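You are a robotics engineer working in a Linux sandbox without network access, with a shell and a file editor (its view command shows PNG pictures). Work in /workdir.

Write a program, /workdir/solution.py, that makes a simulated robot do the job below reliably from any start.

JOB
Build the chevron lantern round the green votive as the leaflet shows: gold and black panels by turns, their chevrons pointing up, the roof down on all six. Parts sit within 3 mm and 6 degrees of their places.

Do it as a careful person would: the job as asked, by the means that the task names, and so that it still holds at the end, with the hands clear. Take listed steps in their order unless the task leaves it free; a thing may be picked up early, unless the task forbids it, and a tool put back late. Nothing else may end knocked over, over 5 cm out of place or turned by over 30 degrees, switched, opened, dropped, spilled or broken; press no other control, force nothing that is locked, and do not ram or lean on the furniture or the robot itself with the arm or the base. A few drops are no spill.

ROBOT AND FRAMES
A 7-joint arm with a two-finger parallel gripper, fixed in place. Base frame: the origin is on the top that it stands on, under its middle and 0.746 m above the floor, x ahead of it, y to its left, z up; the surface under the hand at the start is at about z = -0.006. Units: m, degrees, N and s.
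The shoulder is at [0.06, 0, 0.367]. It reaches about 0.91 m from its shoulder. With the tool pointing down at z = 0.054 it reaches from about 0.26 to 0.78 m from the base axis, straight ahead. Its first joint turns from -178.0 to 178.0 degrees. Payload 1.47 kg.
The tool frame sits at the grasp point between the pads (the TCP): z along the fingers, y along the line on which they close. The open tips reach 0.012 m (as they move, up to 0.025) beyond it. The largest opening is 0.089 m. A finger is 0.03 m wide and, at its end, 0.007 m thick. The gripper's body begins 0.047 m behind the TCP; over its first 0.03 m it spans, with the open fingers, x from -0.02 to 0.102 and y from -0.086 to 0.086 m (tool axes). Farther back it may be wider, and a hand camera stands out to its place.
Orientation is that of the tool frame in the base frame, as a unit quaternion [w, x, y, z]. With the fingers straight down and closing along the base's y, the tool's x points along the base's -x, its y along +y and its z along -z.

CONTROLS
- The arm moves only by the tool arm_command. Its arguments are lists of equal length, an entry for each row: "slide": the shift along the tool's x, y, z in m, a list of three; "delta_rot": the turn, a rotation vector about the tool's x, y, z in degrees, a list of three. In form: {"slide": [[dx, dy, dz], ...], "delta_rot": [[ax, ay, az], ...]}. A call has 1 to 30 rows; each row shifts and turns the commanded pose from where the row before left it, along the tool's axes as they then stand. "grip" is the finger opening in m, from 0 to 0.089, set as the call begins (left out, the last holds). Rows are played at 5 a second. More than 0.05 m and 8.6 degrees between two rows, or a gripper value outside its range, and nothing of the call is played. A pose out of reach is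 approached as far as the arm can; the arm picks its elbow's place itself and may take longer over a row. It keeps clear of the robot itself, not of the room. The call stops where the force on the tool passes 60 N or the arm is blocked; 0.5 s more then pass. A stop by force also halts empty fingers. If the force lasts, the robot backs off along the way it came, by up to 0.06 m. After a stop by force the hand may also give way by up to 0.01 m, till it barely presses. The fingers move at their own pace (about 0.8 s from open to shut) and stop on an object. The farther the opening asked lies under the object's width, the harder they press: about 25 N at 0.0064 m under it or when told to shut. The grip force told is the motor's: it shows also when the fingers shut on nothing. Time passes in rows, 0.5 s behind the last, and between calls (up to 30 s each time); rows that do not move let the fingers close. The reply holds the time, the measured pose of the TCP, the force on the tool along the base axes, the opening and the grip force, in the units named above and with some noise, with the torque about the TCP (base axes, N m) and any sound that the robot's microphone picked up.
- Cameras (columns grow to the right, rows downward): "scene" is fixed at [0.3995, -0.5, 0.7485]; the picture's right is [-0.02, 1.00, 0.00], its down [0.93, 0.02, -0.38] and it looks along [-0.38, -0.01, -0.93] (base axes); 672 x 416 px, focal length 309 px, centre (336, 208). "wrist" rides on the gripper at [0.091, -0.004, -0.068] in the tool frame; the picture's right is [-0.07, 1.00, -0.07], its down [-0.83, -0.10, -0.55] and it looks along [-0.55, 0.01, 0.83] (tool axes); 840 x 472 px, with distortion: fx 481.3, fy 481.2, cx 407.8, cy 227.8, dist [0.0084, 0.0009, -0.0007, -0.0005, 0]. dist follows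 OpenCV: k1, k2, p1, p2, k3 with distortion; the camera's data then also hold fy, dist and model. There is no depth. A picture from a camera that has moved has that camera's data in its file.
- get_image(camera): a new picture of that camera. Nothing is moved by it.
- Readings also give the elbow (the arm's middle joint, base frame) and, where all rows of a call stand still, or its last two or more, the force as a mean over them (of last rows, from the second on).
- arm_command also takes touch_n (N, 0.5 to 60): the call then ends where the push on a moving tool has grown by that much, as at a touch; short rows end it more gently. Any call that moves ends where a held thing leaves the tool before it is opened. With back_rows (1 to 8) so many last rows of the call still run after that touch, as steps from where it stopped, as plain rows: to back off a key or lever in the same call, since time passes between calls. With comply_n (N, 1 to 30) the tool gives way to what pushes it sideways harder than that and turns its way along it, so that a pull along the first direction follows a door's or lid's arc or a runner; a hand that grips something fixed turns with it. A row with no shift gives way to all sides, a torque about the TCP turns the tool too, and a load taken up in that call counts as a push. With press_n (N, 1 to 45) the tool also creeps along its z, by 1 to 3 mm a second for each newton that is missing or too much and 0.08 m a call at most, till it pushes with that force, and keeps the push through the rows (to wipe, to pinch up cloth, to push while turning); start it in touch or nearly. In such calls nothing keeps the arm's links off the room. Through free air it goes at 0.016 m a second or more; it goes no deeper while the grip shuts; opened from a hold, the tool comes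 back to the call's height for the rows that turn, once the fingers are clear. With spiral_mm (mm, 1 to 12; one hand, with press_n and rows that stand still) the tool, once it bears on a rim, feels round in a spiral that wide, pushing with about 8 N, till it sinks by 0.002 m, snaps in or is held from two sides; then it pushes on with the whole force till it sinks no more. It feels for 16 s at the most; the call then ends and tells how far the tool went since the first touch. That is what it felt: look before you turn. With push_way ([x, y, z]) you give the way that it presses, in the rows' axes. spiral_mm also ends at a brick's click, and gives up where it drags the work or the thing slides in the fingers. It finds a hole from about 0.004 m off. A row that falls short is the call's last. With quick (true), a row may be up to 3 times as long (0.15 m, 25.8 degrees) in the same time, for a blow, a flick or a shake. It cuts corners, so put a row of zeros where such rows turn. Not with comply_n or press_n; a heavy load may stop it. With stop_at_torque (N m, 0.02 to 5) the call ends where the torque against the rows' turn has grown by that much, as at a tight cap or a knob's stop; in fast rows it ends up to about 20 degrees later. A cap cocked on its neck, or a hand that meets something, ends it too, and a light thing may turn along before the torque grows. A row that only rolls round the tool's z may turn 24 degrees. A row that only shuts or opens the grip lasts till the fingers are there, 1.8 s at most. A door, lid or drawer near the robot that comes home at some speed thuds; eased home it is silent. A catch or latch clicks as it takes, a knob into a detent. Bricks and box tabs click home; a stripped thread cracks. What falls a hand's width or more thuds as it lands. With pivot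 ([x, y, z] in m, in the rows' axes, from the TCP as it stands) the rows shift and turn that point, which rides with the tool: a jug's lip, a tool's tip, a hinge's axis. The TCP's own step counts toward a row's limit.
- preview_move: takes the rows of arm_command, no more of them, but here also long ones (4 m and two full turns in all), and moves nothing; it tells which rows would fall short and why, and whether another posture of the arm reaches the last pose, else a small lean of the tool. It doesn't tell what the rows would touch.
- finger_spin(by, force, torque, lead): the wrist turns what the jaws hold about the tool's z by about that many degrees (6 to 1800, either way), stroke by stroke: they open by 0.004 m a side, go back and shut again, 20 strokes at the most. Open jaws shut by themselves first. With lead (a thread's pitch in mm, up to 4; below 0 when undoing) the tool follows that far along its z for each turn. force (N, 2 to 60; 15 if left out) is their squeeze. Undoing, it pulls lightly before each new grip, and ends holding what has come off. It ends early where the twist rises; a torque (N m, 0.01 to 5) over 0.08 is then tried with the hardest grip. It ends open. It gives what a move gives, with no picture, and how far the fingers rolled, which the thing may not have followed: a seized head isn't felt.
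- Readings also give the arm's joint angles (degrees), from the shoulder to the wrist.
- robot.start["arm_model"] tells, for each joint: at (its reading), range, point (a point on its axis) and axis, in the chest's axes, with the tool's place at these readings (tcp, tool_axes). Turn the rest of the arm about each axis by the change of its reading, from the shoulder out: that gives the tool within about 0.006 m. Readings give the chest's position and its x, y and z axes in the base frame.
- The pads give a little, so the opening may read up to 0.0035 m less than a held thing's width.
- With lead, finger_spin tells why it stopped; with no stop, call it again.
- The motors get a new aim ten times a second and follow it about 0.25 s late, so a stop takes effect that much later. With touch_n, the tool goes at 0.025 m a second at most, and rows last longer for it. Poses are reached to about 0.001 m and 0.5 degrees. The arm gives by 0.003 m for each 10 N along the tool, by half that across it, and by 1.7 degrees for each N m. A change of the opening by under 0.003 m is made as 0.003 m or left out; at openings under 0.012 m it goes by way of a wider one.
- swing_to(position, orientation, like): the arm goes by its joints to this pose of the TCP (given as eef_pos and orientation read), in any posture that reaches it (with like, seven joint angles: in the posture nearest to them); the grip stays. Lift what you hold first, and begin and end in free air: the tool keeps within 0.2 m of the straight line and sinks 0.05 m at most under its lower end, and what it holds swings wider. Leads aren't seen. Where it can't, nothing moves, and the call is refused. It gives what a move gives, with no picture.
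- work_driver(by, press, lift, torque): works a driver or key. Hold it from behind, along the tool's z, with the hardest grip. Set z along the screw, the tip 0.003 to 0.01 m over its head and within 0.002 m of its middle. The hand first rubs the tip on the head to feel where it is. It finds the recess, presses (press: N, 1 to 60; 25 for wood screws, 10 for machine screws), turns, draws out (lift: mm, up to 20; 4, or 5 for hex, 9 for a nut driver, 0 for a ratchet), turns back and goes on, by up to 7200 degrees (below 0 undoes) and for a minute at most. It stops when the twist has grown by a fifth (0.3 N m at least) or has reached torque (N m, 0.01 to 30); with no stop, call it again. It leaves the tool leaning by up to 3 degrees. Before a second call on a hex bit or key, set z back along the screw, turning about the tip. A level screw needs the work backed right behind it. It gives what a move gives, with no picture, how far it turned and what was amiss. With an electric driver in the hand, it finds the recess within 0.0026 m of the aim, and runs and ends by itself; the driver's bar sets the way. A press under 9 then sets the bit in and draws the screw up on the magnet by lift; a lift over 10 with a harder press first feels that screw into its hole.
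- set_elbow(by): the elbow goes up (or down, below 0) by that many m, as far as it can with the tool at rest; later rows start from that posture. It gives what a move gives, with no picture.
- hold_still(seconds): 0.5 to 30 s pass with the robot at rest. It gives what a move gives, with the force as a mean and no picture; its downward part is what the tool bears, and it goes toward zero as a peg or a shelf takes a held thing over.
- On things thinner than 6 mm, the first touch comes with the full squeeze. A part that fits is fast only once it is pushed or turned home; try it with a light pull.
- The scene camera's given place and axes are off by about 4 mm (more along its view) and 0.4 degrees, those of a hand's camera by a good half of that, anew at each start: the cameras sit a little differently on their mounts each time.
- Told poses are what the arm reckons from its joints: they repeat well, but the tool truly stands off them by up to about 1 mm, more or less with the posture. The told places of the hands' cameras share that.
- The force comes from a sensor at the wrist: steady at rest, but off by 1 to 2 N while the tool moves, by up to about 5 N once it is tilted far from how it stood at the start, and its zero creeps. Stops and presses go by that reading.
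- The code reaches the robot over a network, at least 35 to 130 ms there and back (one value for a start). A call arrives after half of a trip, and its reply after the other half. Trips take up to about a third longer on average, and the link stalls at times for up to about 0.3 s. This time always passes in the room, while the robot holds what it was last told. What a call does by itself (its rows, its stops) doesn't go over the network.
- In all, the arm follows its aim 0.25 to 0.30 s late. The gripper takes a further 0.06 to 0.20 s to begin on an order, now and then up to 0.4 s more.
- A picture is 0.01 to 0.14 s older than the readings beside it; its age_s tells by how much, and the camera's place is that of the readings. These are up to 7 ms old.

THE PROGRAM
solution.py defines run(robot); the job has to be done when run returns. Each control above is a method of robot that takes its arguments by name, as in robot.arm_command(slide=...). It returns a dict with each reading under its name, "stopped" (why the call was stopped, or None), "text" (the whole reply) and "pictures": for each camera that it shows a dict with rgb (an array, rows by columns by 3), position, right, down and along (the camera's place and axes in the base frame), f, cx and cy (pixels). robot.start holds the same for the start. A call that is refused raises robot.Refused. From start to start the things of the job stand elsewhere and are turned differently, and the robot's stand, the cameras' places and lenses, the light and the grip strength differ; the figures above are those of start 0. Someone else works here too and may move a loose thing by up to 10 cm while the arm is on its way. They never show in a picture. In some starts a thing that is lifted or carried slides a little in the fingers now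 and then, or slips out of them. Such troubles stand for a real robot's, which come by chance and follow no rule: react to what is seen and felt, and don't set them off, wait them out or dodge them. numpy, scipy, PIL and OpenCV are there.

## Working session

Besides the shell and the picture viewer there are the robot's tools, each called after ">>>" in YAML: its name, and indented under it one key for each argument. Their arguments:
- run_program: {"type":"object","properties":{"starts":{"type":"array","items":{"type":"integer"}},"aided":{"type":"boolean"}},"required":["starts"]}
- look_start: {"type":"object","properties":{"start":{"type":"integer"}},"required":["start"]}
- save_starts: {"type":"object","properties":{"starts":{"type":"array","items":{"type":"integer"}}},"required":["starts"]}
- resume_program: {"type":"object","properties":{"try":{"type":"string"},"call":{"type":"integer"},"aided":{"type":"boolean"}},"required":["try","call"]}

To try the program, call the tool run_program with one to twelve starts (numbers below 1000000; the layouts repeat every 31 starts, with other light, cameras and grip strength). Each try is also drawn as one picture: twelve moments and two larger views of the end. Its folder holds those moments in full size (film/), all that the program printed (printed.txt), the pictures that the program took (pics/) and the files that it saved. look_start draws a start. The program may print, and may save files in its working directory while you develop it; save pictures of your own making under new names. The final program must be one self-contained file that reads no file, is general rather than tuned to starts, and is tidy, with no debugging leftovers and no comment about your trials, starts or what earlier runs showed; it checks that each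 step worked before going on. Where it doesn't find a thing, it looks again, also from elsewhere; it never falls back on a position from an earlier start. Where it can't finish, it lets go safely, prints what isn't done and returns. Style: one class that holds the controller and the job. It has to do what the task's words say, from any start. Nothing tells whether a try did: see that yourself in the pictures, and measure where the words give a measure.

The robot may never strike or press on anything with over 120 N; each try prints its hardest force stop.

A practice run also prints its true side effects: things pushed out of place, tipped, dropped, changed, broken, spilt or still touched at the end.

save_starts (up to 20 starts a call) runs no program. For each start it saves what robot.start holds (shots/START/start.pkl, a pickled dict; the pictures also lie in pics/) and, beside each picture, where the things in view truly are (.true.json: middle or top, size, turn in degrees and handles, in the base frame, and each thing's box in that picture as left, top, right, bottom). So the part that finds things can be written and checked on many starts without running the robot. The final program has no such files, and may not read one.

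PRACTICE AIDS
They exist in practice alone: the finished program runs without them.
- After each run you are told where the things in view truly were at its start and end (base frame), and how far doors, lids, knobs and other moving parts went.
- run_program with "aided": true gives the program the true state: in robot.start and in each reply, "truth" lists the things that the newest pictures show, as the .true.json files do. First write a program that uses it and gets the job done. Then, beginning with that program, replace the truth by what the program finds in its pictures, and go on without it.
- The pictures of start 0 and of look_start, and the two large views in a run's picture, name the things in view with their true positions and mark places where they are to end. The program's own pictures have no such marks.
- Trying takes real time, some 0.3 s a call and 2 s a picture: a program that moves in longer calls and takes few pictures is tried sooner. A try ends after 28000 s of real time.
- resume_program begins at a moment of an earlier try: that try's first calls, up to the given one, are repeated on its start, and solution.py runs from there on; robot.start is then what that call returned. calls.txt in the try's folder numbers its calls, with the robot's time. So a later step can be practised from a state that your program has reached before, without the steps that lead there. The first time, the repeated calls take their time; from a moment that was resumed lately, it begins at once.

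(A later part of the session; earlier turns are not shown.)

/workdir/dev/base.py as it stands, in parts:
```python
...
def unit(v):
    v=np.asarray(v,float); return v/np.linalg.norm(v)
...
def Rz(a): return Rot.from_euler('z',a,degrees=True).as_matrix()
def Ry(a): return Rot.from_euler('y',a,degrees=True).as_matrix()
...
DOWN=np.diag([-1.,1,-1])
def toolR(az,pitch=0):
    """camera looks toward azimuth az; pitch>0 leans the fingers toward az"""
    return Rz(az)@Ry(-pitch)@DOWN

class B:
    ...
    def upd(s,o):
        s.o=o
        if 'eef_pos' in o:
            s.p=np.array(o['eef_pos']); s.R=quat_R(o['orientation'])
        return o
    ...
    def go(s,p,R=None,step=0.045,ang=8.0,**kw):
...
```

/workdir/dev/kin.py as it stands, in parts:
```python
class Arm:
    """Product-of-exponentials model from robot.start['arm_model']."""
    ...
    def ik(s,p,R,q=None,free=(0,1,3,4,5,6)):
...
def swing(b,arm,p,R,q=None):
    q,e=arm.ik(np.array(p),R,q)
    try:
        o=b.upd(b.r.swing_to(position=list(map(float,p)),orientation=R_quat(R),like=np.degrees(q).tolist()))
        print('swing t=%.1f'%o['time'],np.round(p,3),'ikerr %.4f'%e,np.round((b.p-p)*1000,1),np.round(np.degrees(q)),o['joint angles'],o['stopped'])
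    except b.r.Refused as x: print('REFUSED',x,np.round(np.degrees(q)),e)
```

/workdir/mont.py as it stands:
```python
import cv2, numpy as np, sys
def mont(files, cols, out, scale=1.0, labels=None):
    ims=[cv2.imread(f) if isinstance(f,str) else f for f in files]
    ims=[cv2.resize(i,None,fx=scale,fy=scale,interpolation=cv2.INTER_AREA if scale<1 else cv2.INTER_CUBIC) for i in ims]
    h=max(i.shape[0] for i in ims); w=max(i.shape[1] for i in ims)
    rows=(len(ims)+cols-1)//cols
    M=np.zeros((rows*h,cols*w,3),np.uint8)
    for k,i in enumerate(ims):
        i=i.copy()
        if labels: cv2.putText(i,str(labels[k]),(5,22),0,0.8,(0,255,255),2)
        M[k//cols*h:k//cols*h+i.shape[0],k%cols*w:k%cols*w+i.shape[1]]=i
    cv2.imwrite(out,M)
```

View /workdir/tmp/a.png

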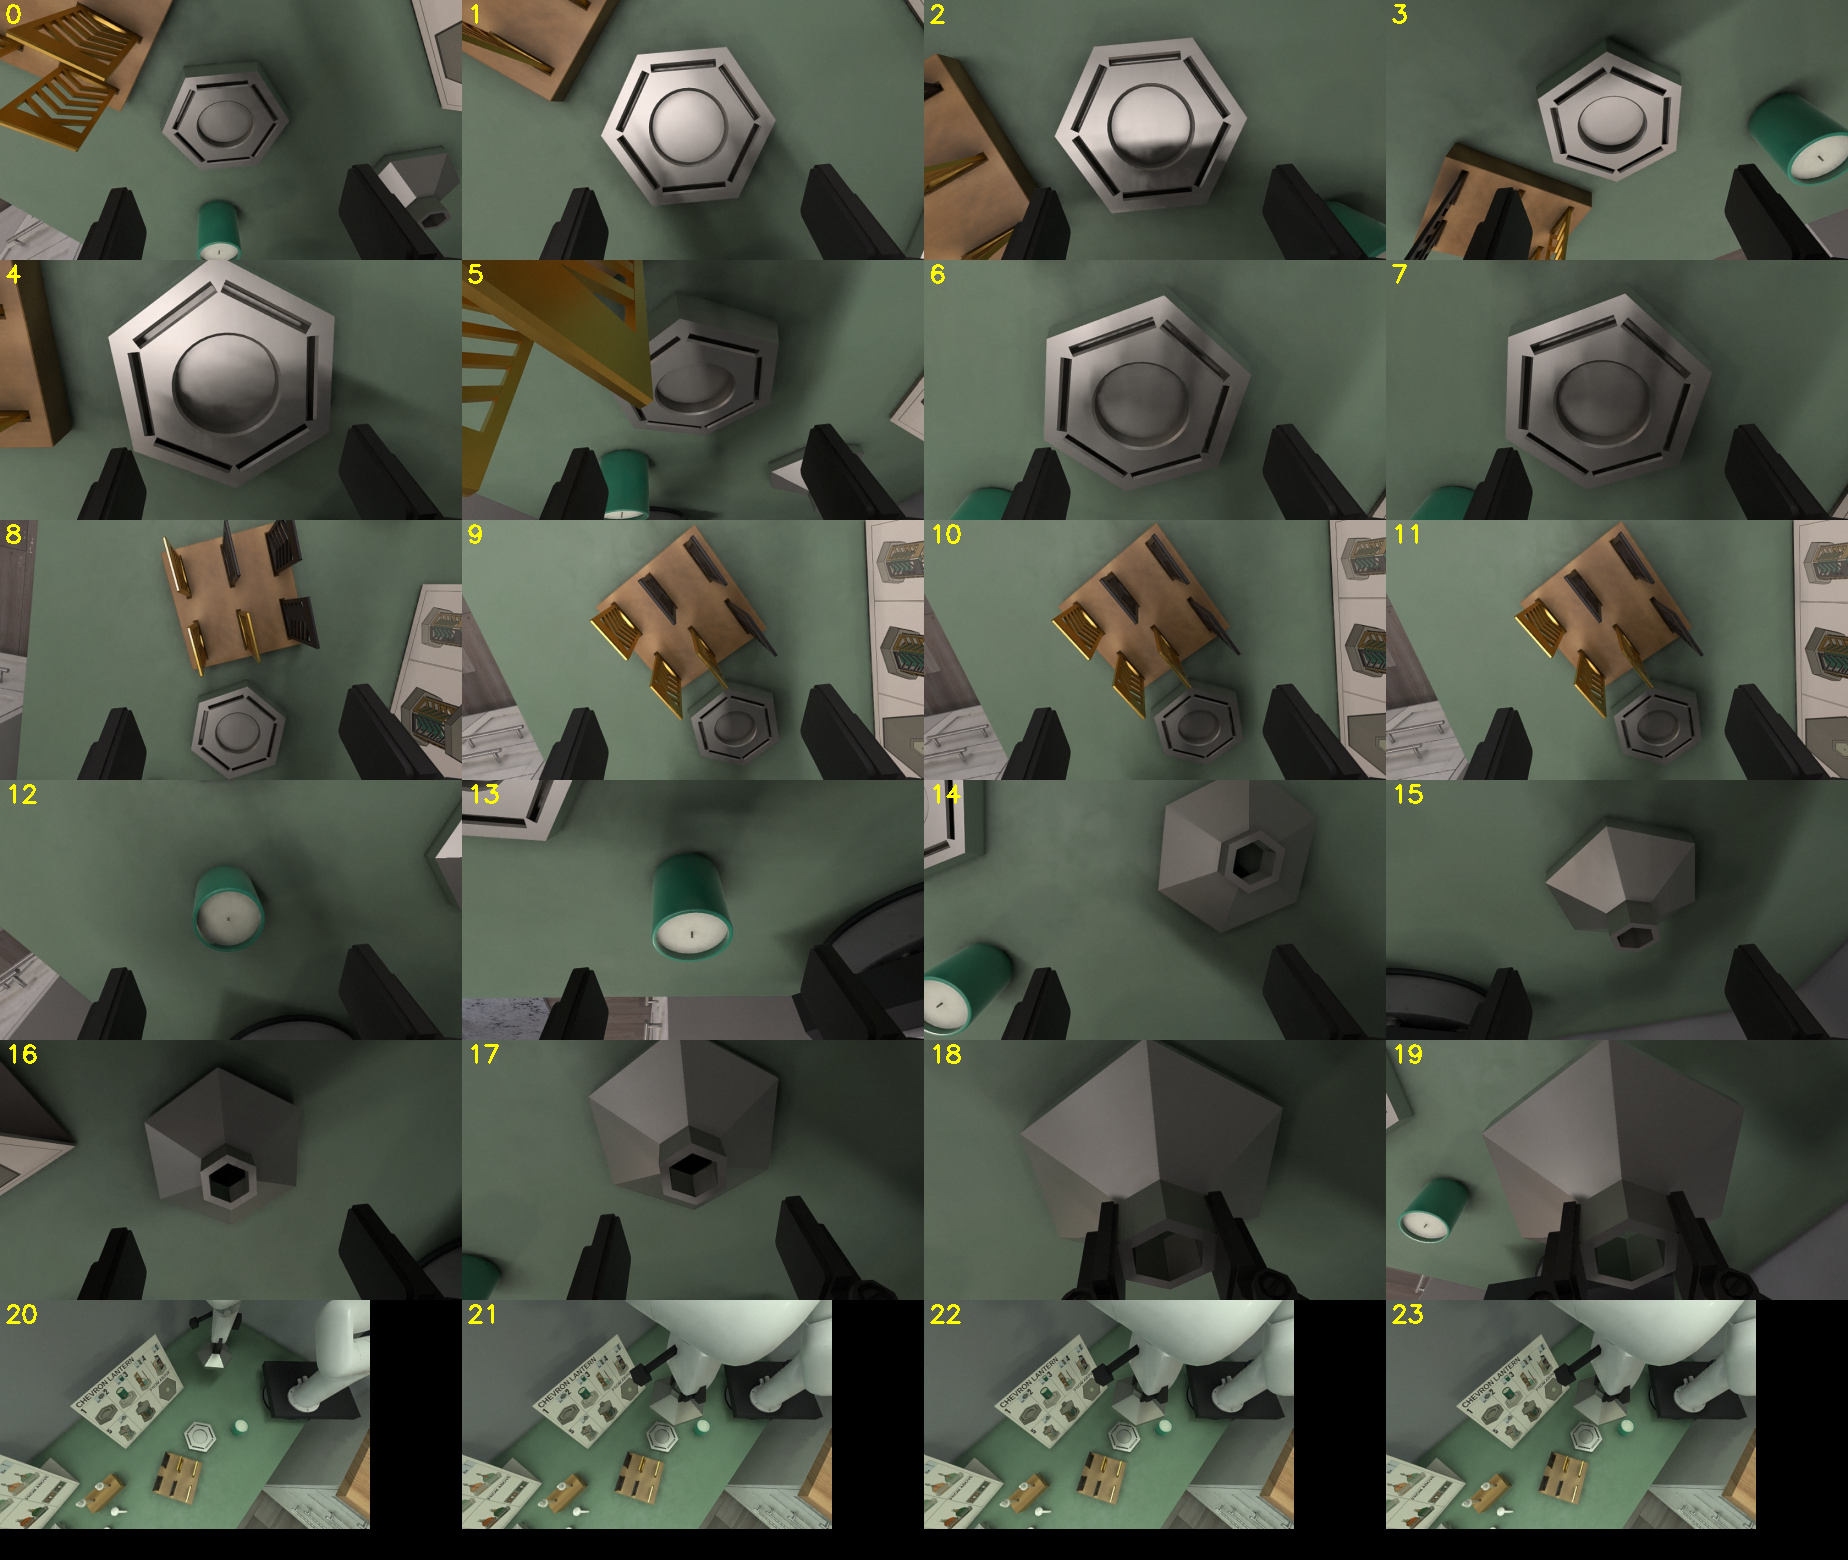

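```bash
cd /workdir && tail -16 runs/005_start0/calls.txt; cat > dev/e3.py <<'E'
def run(robot):
    b=B(robot); arm=Arm(robot.start if 'arm_model' in robot.start else pickle.load(open('/workdir/shots/0/start.pkl','rb'))); log=[]
    def pic(tag,cam='wrist'):
        b.upd(robot.hold_still(seconds=0.5))
        P=b.pic(cam); log.append((tag,P,b.p,b.R,b.o['finger_gap']))
    T={t['name']:t for t in robot.start['truth']}
    c=np.array(T['lantern roof']['centre'])
    swing(b,arm,[c[0],c[1],0.25],toolR(85))
    b.go([c[0],c[1],0.12],toolR(85),grip=0.07)
    b.go([c[0],c[1],0.04],toolR(85),touch_n=4)
    b.go(b.p+[0,0,0.008],b.R); b.go(b.p,b.R,grip=0.0); pic('held')
    b.go([c[0],c[1],0.25])
    b.go([0.25,-0.42,0.42],toolR(110))
    S=robot.start['pictures']['scene']
    swing(b,arm,[0.3,-0.4,0.45],Rz(30)@Ry(-90)@DOWN,np.radians([-90,0,0,100,90,100,0])); pic('side','scene')
    for off in ([0,0.8,0],[0,0,0],[0.7,0,0],[0,-0.7,0]):
        z=unit(-S['along']+off); x=unit(np.cross([1,0,0],z)); x=x*np.sign(x[1]); R=np.c_[x,np.cross(z,x),z]
        p=S['position']+0.15*S['along']-0.065*z
        q,e=arm.ik(p,R,np.radians(b.o['joint angles']),range(7))
        swing(b,arm,p,R,q); pic('under','scene')
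    pickle.dump(log,open('log.pkl','wb'))
E
cat dev/base.py dev/kin.py dev/e3.py > solution.py
```

```text
60 70.7 s hold_still
61 70.8 s get_image
62 73.2 s arm_command
63 74.3 s hold_still
64 74.4 s get_image
65 75.5 s hold_still
66 75.6 s get_image
67 77.9 s arm_command
68 79.0 s hold_still
69 79.0 s get_image
70 80.2 s hold_still
71 80.3 s get_image
72 81.5 s hold_still
73 81.6 s get_image
74 82.8 s hold_still
75 82.8 s get_image
```

>>> run_program:
  starts: [0]
  aided: true

```text
start 0: the program ran to its end; ended at 30 s after 24 calls; force stops 0; side effects: lantern roof is still touched; picture: runs/006_start0/film.png
truly, at the start (base frame, m): green votive middle [0.17, -0.257, 0.028], turned 17.0 degrees; gold chevron panel middle [0.35, -0.455, 0.06], turned 164.0 degrees; black chevron panel middle [0.416, -0.535, 0.06], turned 164.0 degrees; gold chevron panel middle [0.334, -0.512, 0.06], turned 164.0 degrees; black chevron panel middle [0.4, -0.592, 0.06], turned 164.0 degrees; gold chevron panel middle [0.432, -0.478, 0.06], turned 164.0 degrees; black chevron panel middle [0.318, -0.569, 0.06], turned 164.0 degrees; lantern roof middle [-0.086, -0.379, 0.027], turned 25.0 degrees; lantern base middle [0.207, -0.43, 0.005], turned 140.0 degrees; lantern leaflet middle [0.052, -0.7, 0.12], turned 142.0 degrees; panel holder middle [0.376, -0.521, 0.006], turned 164.0 degrees
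truly, at the end (base frame, m): black chevron panel middle [0.416, -0.535, 0.06], turned 164.0 degrees; black chevron panel middle [0.4, -0.592, 0.06], turned 164.0 degrees; gold chevron panel middle [0.432, -0.478, 0.06], turned 164.0 degrees; lantern roof middle [0.333, -0.482, 0.585], turned -16.0 degrees
swing t=2.9 [-0.086 -0.379  0.25 ] ikerr 0.0000 [-0.2 -0.1  0.2] [-111.   -6.    0.  137.   -0.   49.  -16.] [-110.3, -6.0, -0.8, 137.1, 0.0, 48.9, -15.9] None
go t=4.3 [-0.086 -0.379  0.12 ] err [-0.1 -0.1 -0.7] 0.34 [0.0, 0.1, -0.2] 0.0699 [-113.9, 12.3, 2.7, 142.1, -1.2, 25.8, -15.4] []
STOPPED stopped in row 2: the force on the tool changed by as much as was asked; the commanded pose now lies on the row's line, as far along as the tool got
go t=8.3 [-0.086 -0.379  0.04 ] err [ 0.1 -0.5  5.5] 0.61 [-0.1, -0.3, 0.3] 0.0699 [-111.6, 25.9, 0.4, 140.9, -2.1, 12.7, -14.4] []
go t=9.2 [-0.0859 -0.3795  0.0535] err [-0.2  0.5 -0.4] 0.00 [0.0, -0.2, -0.1] 0.0699 [-111.9, 24.3, 0.6, 141.4, -1.9, 13.8, -14.7] []
go t=11.0 [-0.0861 -0.379   0.0531] err [-1.8 -4.4  7.4] 0.41 [-0.1, 0.2, 15.0] 0.0385 [-112.6, 23.4, 1.2, 140.7, -1.4, 15.4, -15.3] []
go t=13.9 [-0.086 -0.379  0.25 ] err [ 1.3  3.9 -7.7] 0.35 [-0.1, -0.1, -1.4] 0.0385 [-110.4, -6.1, -0.7, 138.7, 0.1, 47.2, -16.4] []
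go t=16.4 [ 0.25 -0.42  0.42] err [ 0.9 -1.5 -0.7] 0.43 [0.2, 0.2, -1.0] 0.0385 [-88.4, -3.4, 22.1, 105.2, 1.3, 78.1, 3.8] []
swing t=19.1 [ 0.3  -0.4   0.45] ikerr 0.0000 [-0.4 -0.2  0.6] [-90.  19.   0. 105.  72. 115.  52.] [-91.2, 19.1, 1.0, 105.0, 71.3, 114.5, 51.9] None
REFUSED it found no way there; nothing moved [-74.  87. -27.  13. 175. 132. 149.] 0.01062611821430941
REFUSED it found no way there; nothing moved [-101.   38.   29.  110.  129.  126.  128.] 7.911661373715094e-05
swing t=25.4 [ 0.294 -0.502  0.567] ikerr 0.0000 [ 0.3  0.1 -0.3] [-98.  19.  11. 115. 119. 114. 140.] [-98.7, 19.7, 12.0, 115.2, 119.3, 113.6, 140.2] None
swing t=28.9 [ 0.323 -0.464  0.56 ] ikerr 0.0372 [-0.1  0.2 -0.5] [-98.   1.  38. 145. 175. 105. 156.] [-147.0, 21.6, 86.9, 143.9, 164.3, 102.5, 138.9] None
```

```bash
cd /workdir;  python3 -c "
from mont import *
import pickle
L=pickle.load(open('runs/006_start0/log.pkl','rb'))
g=lambda x:(255*(x/255.)**0.65).astype(np.uint8)
mont([g(L[i][1]['rgb'][...,::-1]) for i in (1,4,5)],2,'tmp/a.png',1.3)"
```

```text
(no output)
```

View /workdir/tmp/a.png

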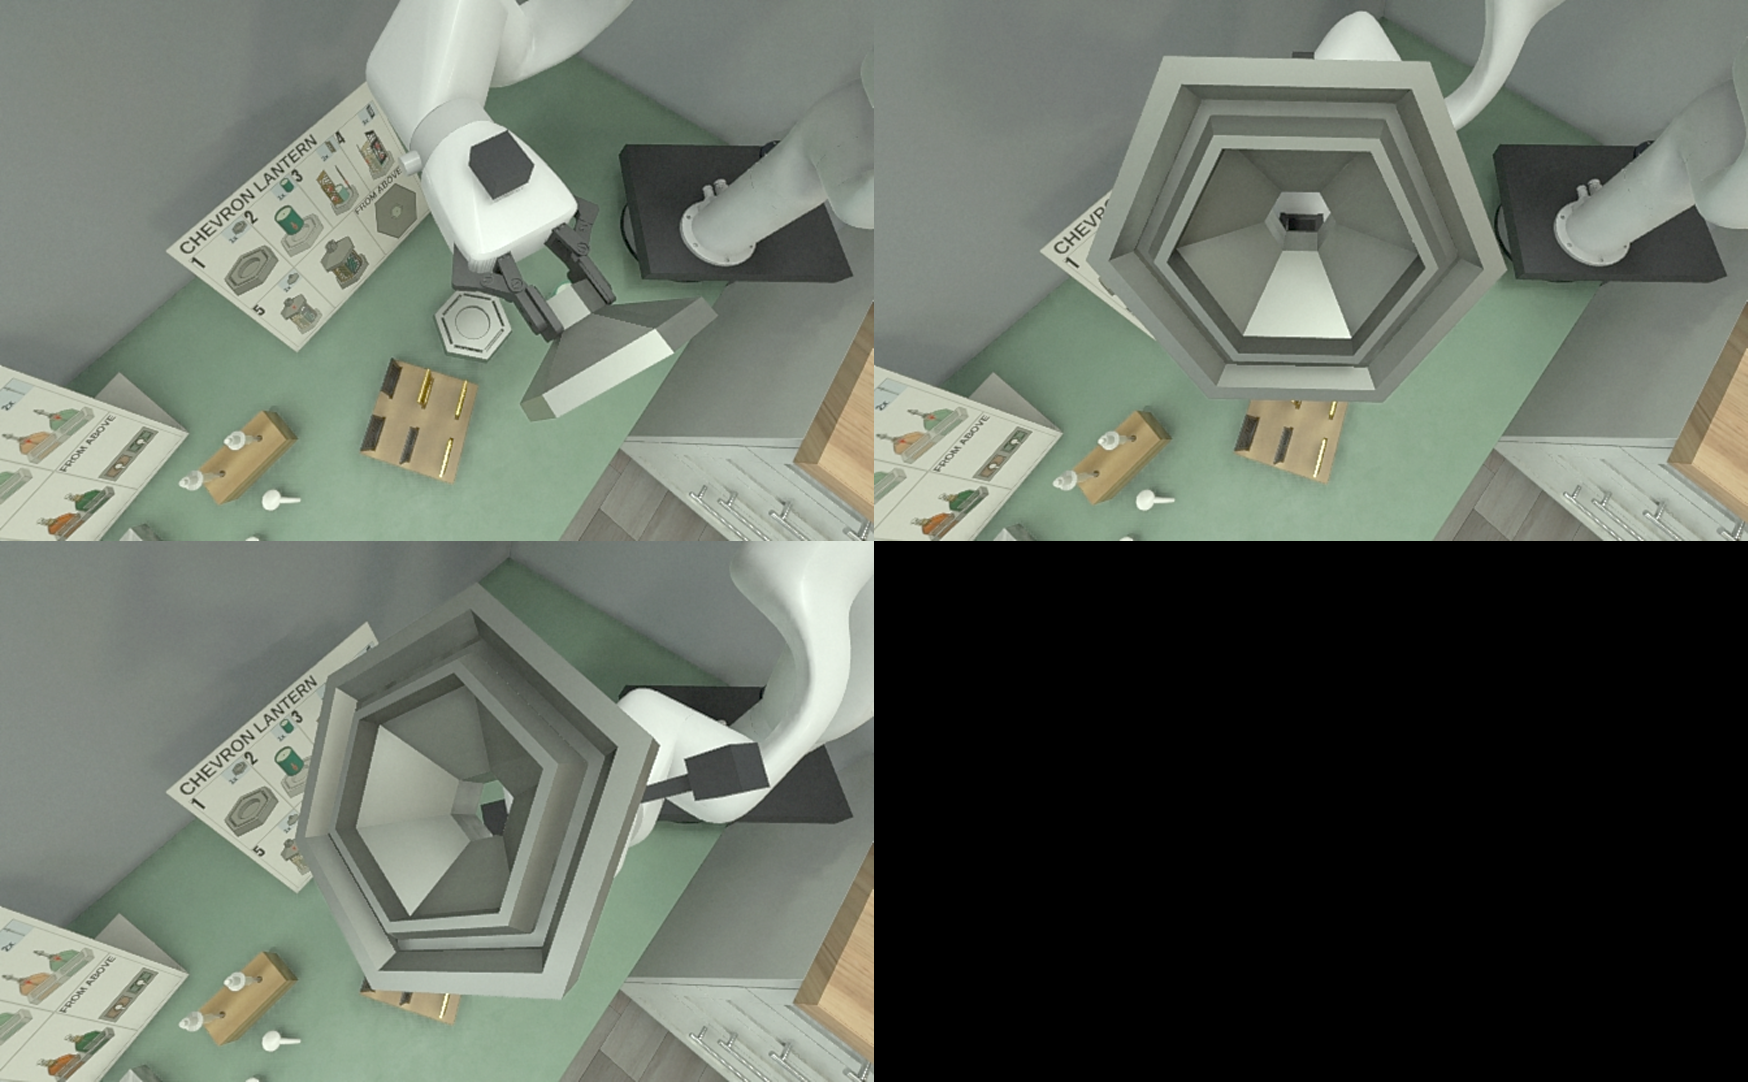

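```bash
cd /workdir; cat > dev/vis0.py <<'E'
import numpy as np, cv2
def proj(P,X):
    R=np.array([P['right'],P['down'],P['along']]); c=(np.asarray(X)-P['position'])@R.T
    x,y=c[...,0]/c[...,2],c[...,1]/c[...,2]
    k1,k2,p1,p2,k3=P.get('dist',np.zeros(5)); r=x*x+y*y; g=1+r*(k1+r*(k2+r*k3))
    return np.stack([P['f']*(x*g+2*p1*x*y+p2*(r+2*x*x))+P['cx']-.5,P.get('fy',P['f'])*(y*g+p1*(r+2*y*y)+2*p2*x*y)+P['cy']-.5],-1)
def rect(P,c,u,v,half,res):
    a=np.arange(-half[0],half[0],res)+res/2; b=np.arange(-half[1],half[1],res)+res/2
    X=np.array(c)+a[None,:,None]*np.array(u)-b[:,None,None]*np.array(v)
    m=proj(P,X).astype(np.float32)
    return cv2.remap(P['rgb'][...,::-1].copy(),m[...,0],m[...,1],cv2.INTER_CUBIC)
def uv(y):
    y=np.radians(y); return np.array([np.cos(y),np.sin(y),0]),np.array([-np.sin(y),np.cos(y),0])
E
python3 -c "
from mont import *
import pickle
exec(open('dev/vis0.py').read())
L=pickle.load(open('runs/005_start0/log.pkl','rb'))
g=lambda x:(255*(x/255.)**0.65).astype(np.uint8)
mont([g(rect(L[i][1],[0.207,-0.43,0.0165],*uv(140),(0.09,0.09),0.0002)) for i in (4,2)],2,'tmp/a.png',1)"
```

```text
(no output)
```

View /workdir/tmp/a.png

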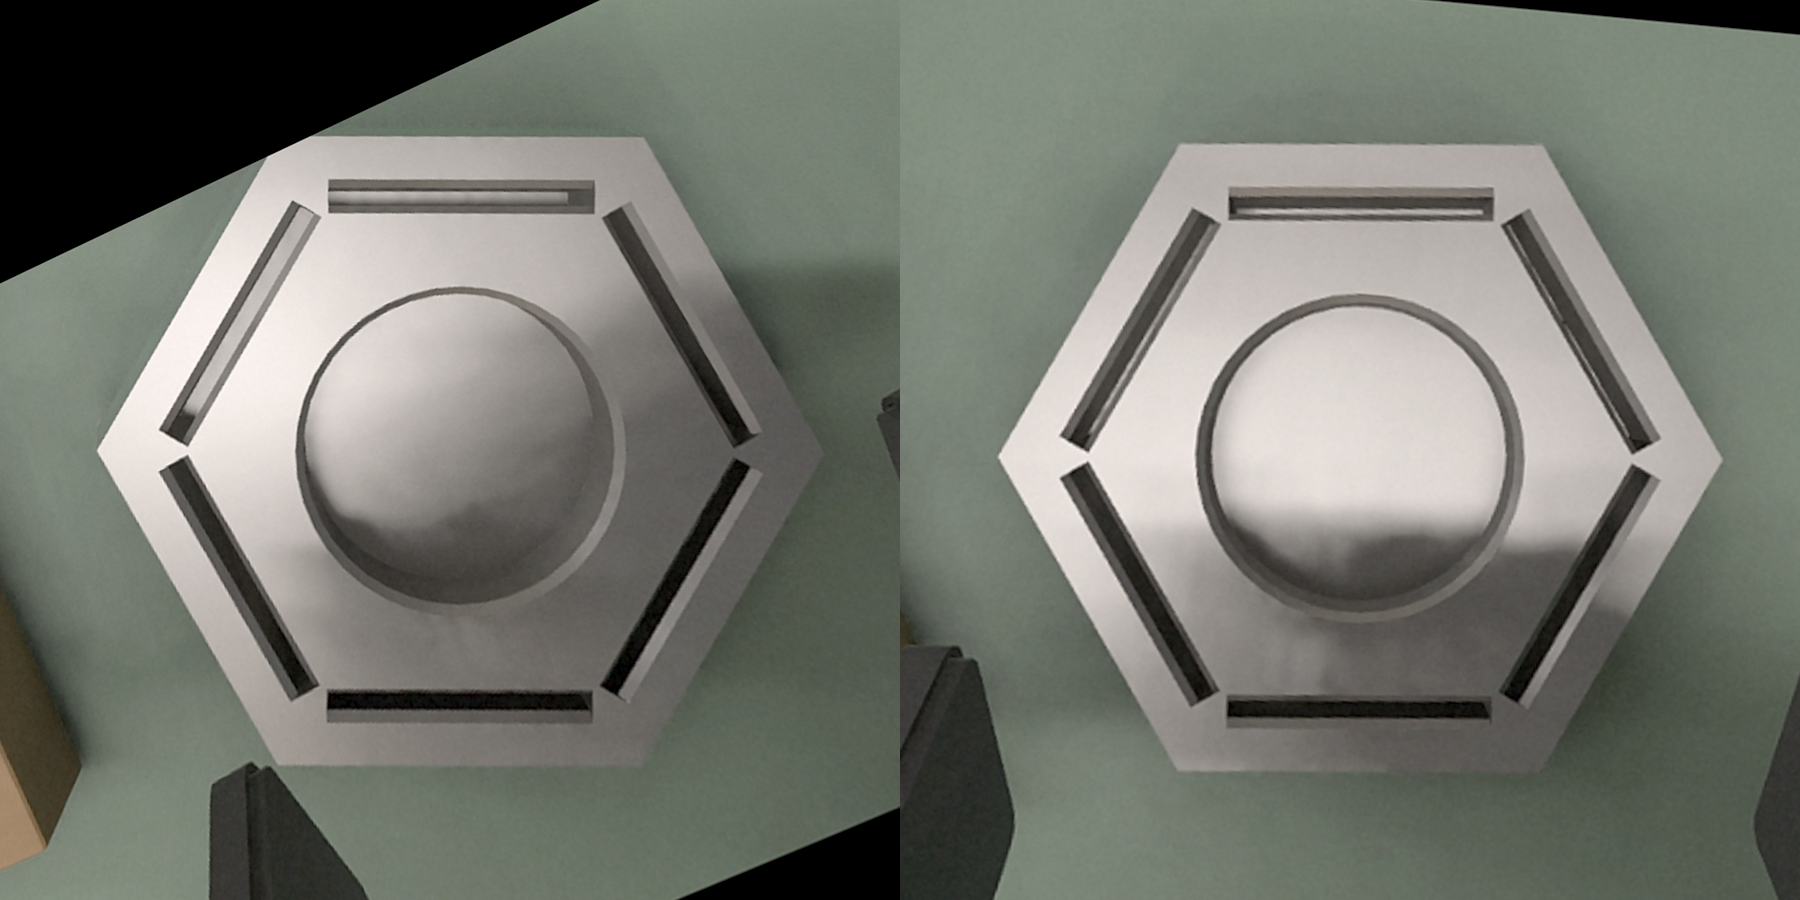

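```bash
cd /workdir; mkdir -p src; cat > src/a_geo.py <<'E'
"""Builds the chevron lantern: votive, three gold panels, three black panels, roof.

Parts are proposed by colour and then located by fitting wire models to the edges in the
hand camera's pictures. Poses are 4 x 4 matrices in the base frame; lengths are in m.
"""
from itertools import product
from types import SimpleNamespace

import cv2
import numpy as np
from scipy.spatial import ConvexHull
from scipy.spatial.transform import Rotation

# Dimensions of the kit at size 1; its actual size is measured.
BASE_FOOT, BASE_TOP, BASE_H = 0.062, 0.0585, 0.021
SLOT_AT, SLOT_LENGTH, SLOT_MOUTH, SLOT_FLOOR = 0.0475, 0.0495, 0.006, 0.006
SEAT_R, SEAT_FLOOR = 0.0305, 0.011
PANEL_W, PANEL_T, PANEL_H = 0.048, 0.003, 0.110
HOLDER_W, HOLDER_H, HOLDER_FLOOR = 0.150, 0.022, 0.0065
HOLDER_SLOTS = list(product((-0.04, 0.04), (-0.055, 0.0, 0.055)))
VOTIVE_R, VOTIVE_BORE, VOTIVE_H = 0.028, 0.025, 0.064
ROOF_RIM, ROOF_EAVE, ROOF_NECK, ROOF_H = 0.060, 0.014, 0.043, 0.062
CHIMNEY, FLUE, GROOVE_DEPTH = 0.018, 0.0125, 0.010

UP = np.array([0.0, 0.0, 1.0])


# ---------------------------------------------------------------- geometry

def unit(v):
    return v / (np.linalg.norm(v, axis=-1, keepdims=True) + 1e-12)


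def wrap(angle, period=360.0):
    return (angle + period / 2) % period - period / 2


def heading(v):
    return np.degrees(np.arctan2(v[1], v[0]))


def shift(x=0.0, y=0.0, z=0.0):
    pose = np.eye(4)
    pose[:3, 3] = x, y, z
    return pose


def turn(x=0.0, y=0.0, z=0.0):
    """Pose of a rotation vector in degrees."""
    pose = np.eye(4)
    pose[:3, :3] = cv2.Rodrigues(np.radians([x, y, z]))[0]
    return pose


def nudge(step):
    return shift(*step[:3]) @ turn(*step[3:6])


def difference(a, b):
    """The step (shift, rotation vector) in a's axes that leads from pose a to pose b."""
    d = np.linalg.inv(a) @ b
    return np.r_[d[:3, 3], Rotation.from_matrix(d[:3, :3]).as_rotvec(degrees=True)]


def apply(pose, points):
    return np.asarray(points) @ pose[:3, :3].T + pose[:3, 3]


def tilt_of(pose):
    return np.degrees(np.arccos(np.clip(pose[2, 2], -1, 1)))


def ring(radius, z, n=24):
    a = np.arange(n) * 2 * np.pi / n
    return np.c_[radius * np.cos(a), radius * np.sin(a), np.full(n, z)]


def hexagon(apothem, z):
    return ring(apothem / np.cos(np.pi / 6), z, 6)


def rectangle(length, width, z):
    return np.array([[-1, -1, 0], [1, -1, 0], [1, 1, 0], [-1, 1, 0]]) * [length / 2, width / 2, 0] + z * UP


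def loop(points):
    return list(zip(points, np.roll(points, -1, axis=0)))


def prism(lower, upper):
    return loop(lower) + loop(upper) + list(zip(lower, upper))


def slot_pose(i):
    return turn(z=60.0 * i) @ shift(y=SLOT_AT)


E
cat > src/b_model.py <<'E'
# ---------------------------------------------------------------- wire models

def wire_model(edge_groups, solids, period=360.0, probes=()):
    """edge_groups: (weight, edges); solids: convex point sets; probes: (colour, points)."""
    return SimpleNamespace(
        edges=np.array([e for _, edges in edge_groups for e in edges]),
        weights=np.array([w for w, edges in edge_groups for _ in edges]),
        corners=np.vstack(solids), solids=[np.unique(ConvexHull(s).equations.round(7), axis=0) for s in solids],
        period=period, probes=probes)


def base_model():
    foot, top = hexagon(BASE_FOOT, 0), hexagon(BASE_TOP, BASE_H)
    slots = [loop(apply(slot_pose(i), rectangle(SLOT_LENGTH, SLOT_MOUTH, BASE_H))) for i in range(6)]
    return wire_model(
        [(1.0, loop(top)), (1.0, [e for s in slots for e in s[1::2]]),
         (0.3, [e for s in slots for e in s[::2]]), (0.3, loop(ring(SEAT_R, BASE_H)))],
        [np.r_[foot, top]], 60.0,
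        [("metal", np.r_[ring(0.015, BASE_H, 6), ring(0.038, BASE_H, 14)]), ("table", ring(0.092, 0.005))])


def roof_model():
    rim, eave = hexagon(ROOF_RIM, 0), hexagon(ROOF_RIM, ROOF_EAVE)
    neck, top = hexagon(CHIMNEY, ROOF_NECK), hexagon(CHIMNEY, ROOF_H)
    return wire_model(
        [(1.0, loop(eave) + loop(top) + loop(hexagon(FLUE, ROOF_H))),
         (0.7, loop(neck) + list(zip(eave, neck))), (0.2, loop(rim) + list(zip(neck, top)))],
        [np.r_[rim, eave, neck], np.r_[neck, top]], 60.0,
        [("metal", np.r_[ring(0.025, 0.038, 8), ring(0.045, 0.024, 14)]), ("table", ring(0.092, 0.01))])


def votive_model():
    foot, top = ring(VOTIVE_R, 0, 36), ring(VOTIVE_R, VOTIVE_H, 36)
    return wire_model(
        [(1.0, loop(top)), (0.5, loop(ring(VOTIVE_BORE, VOTIVE_H, 36))), (0.5, loop(foot))],
        [np.r_[foot, top]], 0.0,
        [("wax", ring(0.01, VOTIVE_H - 0.004, 6)), ("glass", ring(0.022, 0.03, 12)), ("table", ring(0.07, 0.03))])


def holder_model():
    foot, top = rectangle(HOLDER_W, HOLDER_W, 0), rectangle(HOLDER_W, HOLDER_W, HOLDER_H)
    return wire_model(
        [(1.0, loop(top)), (0.3, loop(foot) + list(zip(foot, top)))], [np.r_[foot, top]], 90.0,
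        [("wood", np.r_[ring(0.025, HOLDER_H, 8), ring(0.05, HOLDER_H, 16), ring(0.066, HOLDER_H)]),
         ("table", ring(0.125, 0.005))])


def panel_model():
    foot, top = rectangle(PANEL_W, PANEL_T, 0), rectangle(PANEL_W, PANEL_T, PANEL_H)
    return wire_model([(1.0, prism(foot, top))], [np.r_[foot, top]], 180.0)


def finger_model(gap):
    """The space that the two fingers hide, with a margin."""
    tip = rectangle(0.033, 0.012, tip_reach(gap) + 0.003) + [0, gap / 2 + 0.0045, 0]
    root = rectangle(0.042, 0.044, -0.047) + [0, gap / 2 + 0.0205, 0]
    return wire_model([], [np.r_[tip, root] * [1, side, 1] for side in (1, -1)])


def tip_reach(gap):
    """How far the finger tips stand beyond the TCP."""
    return 0.025 - 0.013 * (gap / 0.089) ** 2


def body(model, pose, size=1.0):
    return SimpleNamespace(model=model, pose=pose, size=size, support=0.0, seen=0.0)


BASE, ROOF, VOTIVE, HOLDER, PANEL = base_model(), roof_model(), votive_model(), holder_model(), panel_model()


E
cat > src/c_vis.py <<'E'
# ---------------------------------------------------------------- vision

def make_view(picture, mount=np.eye(4)):
    """A picture with its camera; mount corrects the camera's told pose."""
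    told = shift(*picture["position"])
    told[:3, :3] = Rotation.from_matrix(np.c_[picture["right"], picture["down"], picture["along"]]).as_matrix()
    return SimpleNamespace(
        rgb=cv2.GaussianBlur(np.asarray(picture["rgb"], np.float32), (0, 0), 0.6), told=told, pose=told @ mount,
        focal=np.array([picture["f"], picture.get("fy", picture["f"])]),
        centre=np.array([picture["cx"], picture["cy"]]) - 0.5, dist=picture.get("dist", np.zeros(5)), hiding=[])


def project(view, points, pose=None):
    pose = view.pose if pose is None else pose
    c = (points - pose[:3, 3]) @ pose[:3, :3]
    depth = np.maximum(c[..., 2], 1e-4)
    x, y = c[..., 0] / depth, c[..., 1] / depth
    k1, k2, p1, p2, k3 = view.dist
    x, y = np.clip(x, -3, 3), np.clip(y, -3, 3)
    r = np.minimum(x * x + y * y, 2.0)
    gain = 1 + r * (k1 + r * (k2 + r * k3))
    return np.stack([x * gain + 2 * p1 * x * y + p2 * (r + 2 * x * x),
                     y * gain + 2 * p2 * x * y + p1 * (r + 2 * y * y)], -1) * view.focal + view.centre


def in_frame(view, pixels, margin=2):
    return np.all((pixels >= margin) & (pixels < np.array(view.rgb.shape[1::-1]) - 1 - margin), axis=-1)


def sample(image, pixels):
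    """Bilinear values of an image at pixel positions of any array shape."""
    flat = pixels.reshape(-1, 2).astype(np.float32)
    grid = np.pad(flat, ((0, 1024 - len(flat) % 1024), (0, 0))).reshape(-1, 1024, 2)
    values = cv2.remap(image, grid, None, cv2.INTER_LINEAR, borderMode=cv2.BORDER_REPLICATE)
    return values.reshape(-1, *image.shape[2:])[:len(flat)].reshape(*pixels.shape[:-1], *image.shape[2:])


def unhidden(view, points, bodies):
    """Which points the camera sees past the given (body, margin) pairs."""
    clear = np.ones(len(points), bool)
    for thing, margin in bodies:
        inverse = np.linalg.inv(thing.pose)
        ends, eye = apply(inverse, points) / thing.size, apply(inverse, view.pose[:3, 3]) / thing.size
        for planes in thing.model.solids:
            outside = planes[:, :3] @ eye + planes[:, 3] - margin
            rate = (ends - eye) @ planes[:, :3].T + 1e-12
            cross = -outside / rate
            enters = np.where(rate < 0, cross, 0).max(axis=1)
            leaves = np.where(rate > 0, cross, 1).min(axis=1)
            clear &= np.maximum(enters, 0) >= np.minimum(leaves, 1)
    return clear


def edge_samples(view, thing, others=(), spacing=4.0):
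    """Visible points on a body's edges: model points, directions, weights, and the share in view."""
    edges, weights = thing.model.edges, thing.model.weights
    if thing.model is VOTIVE:
        eye = apply(np.linalg.inv(thing.pose), view.pose[:3, 3]) / thing.size
        half = np.degrees(np.arccos(min(1.0, VOTIVE_R / np.hypot(*eye[:2]))))
        flanks = [apply(turn(z=heading(eye) + a), [[VOTIVE_R, 0, 0], [VOTIVE_R, 0, VOTIVE_H]]) for a in (half, -half)]
        edges, weights = np.r_[edges, flanks], np.r_[weights, 1.0, 1.0]
    ends = project(view, apply(thing.pose, edges * thing.size))
    counts = np.clip(np.linalg.norm(ends[:, 1] - ends[:, 0], axis=1) / spacing, 1, 60).astype(int)
    index = np.repeat(np.arange(len(edges)), counts)
    along = np.concatenate([(np.arange(n) + 1) / (n + 1) for n in counts])
    ways = edges[index, 1] - edges[index, 0]
    points = edges[index, 0] + along[:, None] * ways
    world = apply(thing.pose, points * thing.size)
    facing = unhidden(view, world, [(thing, -0.0001)])
    keep = facing & in_frame(view, project(view, world), 4)
    keep &= unhidden(view, world, [(o, 0.001) for o in [*others, *view.hiding]])
    return points[keep], unit(ways[keep]), weights[index][keep], keep.sum() / max(facing.sum(), 1)


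def image_edges(view, pose, points, ways):
    """Pixel positions and unit normals of edge points given in the axes of a pose."""
    pixels = project(view, apply(pose, points))
    tangent = unit(project(view, apply(pose, points + 1e-4 * ways)) - pixels)
    return pixels, tangent[..., ::-1] * [1, -1]


def nearest_edges(view, pixels, normals, reach):
    """Offset along each normal to the likeliest picture edge within reach (px), and its weight."""
    steps = np.arange(-np.ceil(reach) - 1.5, np.ceil(reach) + 1.6, 0.5)
    line = pixels[:, None] + steps[:, None] * normals[:, None]
    tangent = (normals[:, ::-1] * [1, -1])[:, None]
    profile = np.mean([sample(view.rgb, line + t * tangent) for t in (-1.5, -0.5, 0.5, 1.5)], axis=0)
    change, level = profile[:, 2:] - profile[:, :-2], profile[:, 1:-1] + 12
    tint = change - level * (change.sum(2) / level.sum(2))[..., None]
    strength = np.sqrt(change.mean(2) ** 2 + 6 * (tint ** 2).mean(2)) / np.sqrt(level.mean((1, 2)))[:, None]
    left, mid, right = strength[:, :-2], strength[:, 1:-1], strength[:, 2:]
    merit = np.sqrt(mid) * ((mid >= left) & (mid > right)) * np.exp(-(steps[2:-2] / reach) ** 2)
    rows, best = np.arange(len(pixels)), merit.argmax(axis=1)
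    a, b, c = left[rows, best], mid[rows, best], right[rows, best]
    offset = steps[2:-2][best] + np.clip(0.25 * (c - a) / (2 * b - a - c + 1e-6), -0.25, 0.25)
    return offset, np.clip((b - 0.2) / 0.4, 0, 1) * (merit[rows, best] > 0)


def fit(views, thing, spread, others=(), reaches=(6, 4, 2.5, 2), mount_spread=np.zeros(6)):
    """Fits a body to picture edges.

    spread holds the prior deviations of its shift, turn (in its own axes) and size; zero fixes
    a value. With mount_spread the camera's pose on the hand is fitted too. The returned body
    carries support (share of its visible edges that were found), seen and mount.
    """
    scale = np.r_[spread, mount_spread]
    free = np.flatnonzero(scale)

    def unpack(x):
        full = np.zeros(13)
        full[free] = x * scale[free]
        return body(thing.model, thing.pose @ nudge(full), thing.size + full[6]), nudge(full[7:])

    def misses(x):
        now, mount = unpack(x)
        return np.concatenate([
            ((project(v, apply(now.pose, p * now.size), v.pose @ mount) - target) * n).sum(1)
            for v, p, n, target in matches])

    x = np.zeros(len(free))
    for reach in reaches:
        now, mount = unpack(x)
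        matches, weights, found, seen = [], [], [], []
        for view in views:
            moved = SimpleNamespace(**{**vars(view), "pose": view.pose @ mount})
            points, ways, weight, share = edge_samples(moved, now, others)
            pixels, normals = image_edges(moved, now.pose, points * now.size, ways)
            offset, clarity = nearest_edges(view, pixels, normals, reach)
            matches.append((view, points, normals, pixels + offset[:, None] * normals))
            weights.extend(weight)
            found.extend(clarity)
            seen.append(share)
        weights, found = np.array(weights), np.array(found)
        miss = misses(x)
        for _ in range(3 if len(free) else 0):
            slope = np.array([misses(x + 1e-3 * e) - miss for e in np.eye(len(x))]) / 1e-3
            trust = weights * found / (1 + (miss / (0.3 * reach)) ** 2) ** 2
            x = x - np.linalg.solve(slope * trust @ slope.T + np.eye(len(x)), slope @ (trust * miss) + x)
            miss = misses(x)
    now, mount = unpack(x)
    now.mount, now.seen = mount, np.mean(seen)
    now.support = (weights * found * (np.abs(miss) < 1.0)).sum() / max(weights.sum(), 5.0)
    now.rms = np.sqrt(np.average(np.minimum(miss**2,1),weights=weights*found+1e-9)) if len(miss) else 0  #DBG
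    return now


E
cat > dev/draw.py <<'E'
def draw(view,things,others=(),z=2,crop=True,gam=0.7,pad=25):
    im=(255*(np.clip(view.rgb,0,255)/255.)**gam).astype(np.uint8)[...,::-1]
    im=cv2.resize(im,None,fx=z,fy=z,interpolation=cv2.INTER_CUBIC); A=[]
    for t in things:
        p,w,wt,sh=edge_samples(view,t,[o for o in others if o is not t])
        px=(project(view,apply(t.pose,p*t.size))+0.5)*z-0.5; A+=list(px)
        for q in px: cv2.circle(im,(int(q[0]*16),int(q[1]*16)),12,(0,0,255),-1,cv2.LINE_AA,4)
    if crop and A:
        A=np.array(A); l,t=np.maximum(A.min(0)-pad,0).astype(int); r,b=(A.max(0)+pad).astype(int); im=im[t:b,l:r]
    return im
def fitsq(im,s):
    k=s/max(im.shape[:2]); return cv2.resize(im,None,fx=k,fy=k,interpolation=cv2.INTER_AREA if k<1 else cv2.INTER_CUBIC)
def show(b): return '%s yaw %.2f tilt %.2f k %.4f sup %.2f seen %.2f rms %.2f'%(np.round(b.pose[:3,3]*1000,2),heading(b.pose[:3,0]),tilt_of(b.pose),b.size,b.support,b.seen,getattr(b,'rms',0))
np.set_printoptions(precision=4,suppress=True,linewidth=200)
import pickle,json,glob,time,sys
sys.path.insert(0,'/workdir')
from mont import mont
E
cat > dev/t1.py <<'E'
for f in ['src/a_geo.py','src/b_model.py','src/c_vis.py','dev/draw.py']: exec(open(f).read())
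L=pickle.load(open('runs/005_start0/log.pkl','rb'))
def V(i,m=np.eye(4)):
    v=make_view(L[i][1],m); T=shift(*L[i][2]); T[:3,:3]=L[i][3]; v.hiding=[body(finger_model(L[i][4]),T)]; v.tool=T; return v
b=body(BASE,shift(0.207,-0.43,-0.006)@turn(z=140),1.075)
idx=[0,1,2,3,4,6,7,8]
t=time.time()
r=fit([V(i) for i in idx],b,[.01,.01,.01,0,0,5,.05],reaches=(12,10,6,4,2.5,2,2),mount_spread=[.003]*3+[.3]*3)
print(time.time()-t,show(r),difference(np.eye(4),r.mount))
m=r.mount
for i in idx: print(i,show(fit([V(i,m)],r,[.01,.01,.01,0,0,5,0])))
z=r.pose[2,3];k=r.size
ro=fit([V(i,m) for i in (14,15,16,17)],body(ROOF,shift(-0.086,-0.379,z)@turn(z=25),k),[.01,.01,0,0,0,5,0]); print(show(ro))
vo=fit([V(i,m) for i in (12,13,3)],body(VOTIVE,shift(0.17,-0.257,z),k),[.01,.01,0,0,0,0,0]); print(show(vo))
ho=fit([V(i,m) for i in (8,9)],body(HOLDER,shift(0.376,-0.521,z)@turn(z=164),k),[.01,.01,0,0,0,5,0]); print(show(ho))
mont([fitsq(x,620) for x in [draw(V(3,m),[r]),draw(V(15,m),[ro]),draw(V(17,m),[ro]),draw(V(13,m),[vo],z=3),draw(V(12,m),[vo],z=4),draw(V(8,m),[ho])]],3,'tmp/a.png')
E
python3 dev/t1.py
```

```text
0.5340969562530518 [ 207.31 -429.88   -6.83] yaw 139.99 tilt 0.00 k 1.0664 sup 0.88 seen 0.99 rms 0.49 [-0.0014 -0.0017  0.0019 -0.1812 -0.2325 -0.2368]
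0 [ 206.7  -429.26   -6.59] yaw 139.97 tilt 0.00 k 1.0664 sup 0.96 seen 1.00 rms 0.27
1 [ 207.03 -430.04   -6.64] yaw 139.99 tilt 0.00 k 1.0664 sup 0.97 seen 1.00 rms 0.33
2 [ 207.33 -429.76   -6.7 ] yaw 139.99 tilt 0.00 k 1.0664 sup 0.95 seen 1.00 rms 0.37
3 [ 207.31 -429.98   -6.74] yaw 140.00 tilt 0.00 k 1.0664 sup 0.99 seen 1.00 rms 0.28
4 [ 207.33 -429.96   -6.68] yaw 139.98 tilt 0.00 k 1.0664 sup 0.90 seen 0.98 rms 0.41
6 [ 207.28 -429.72   -7.17] yaw 139.98 tilt 0.00 k 1.0664 sup 0.89 seen 0.98 rms 0.38
7 [ 207.29 -429.85   -7.01] yaw 139.97 tilt 0.00 k 1.0664 sup 0.89 seen 0.99 rms 0.39
8 [ 207.24 -429.77   -7.27] yaw 140.00 tilt 0.00 k 1.0664 sup 0.96 seen 0.99 rms 0.22
[ -86.35 -379.56   -6.83] yaw 25.26 tilt 0.00 k 1.0664 sup 0.44 seen 0.96 rms 0.78
[ 169.82 -256.87   -6.83] yaw 0.00 tilt 0.00 k 1.0664 sup 0.75 seen 0.88 rms 0.68
[ 376.36 -521.02   -6.83] yaw 164.39 tilt 0.00 k 1.0664 sup 0.75 seen 0.99 rms 0.61
```

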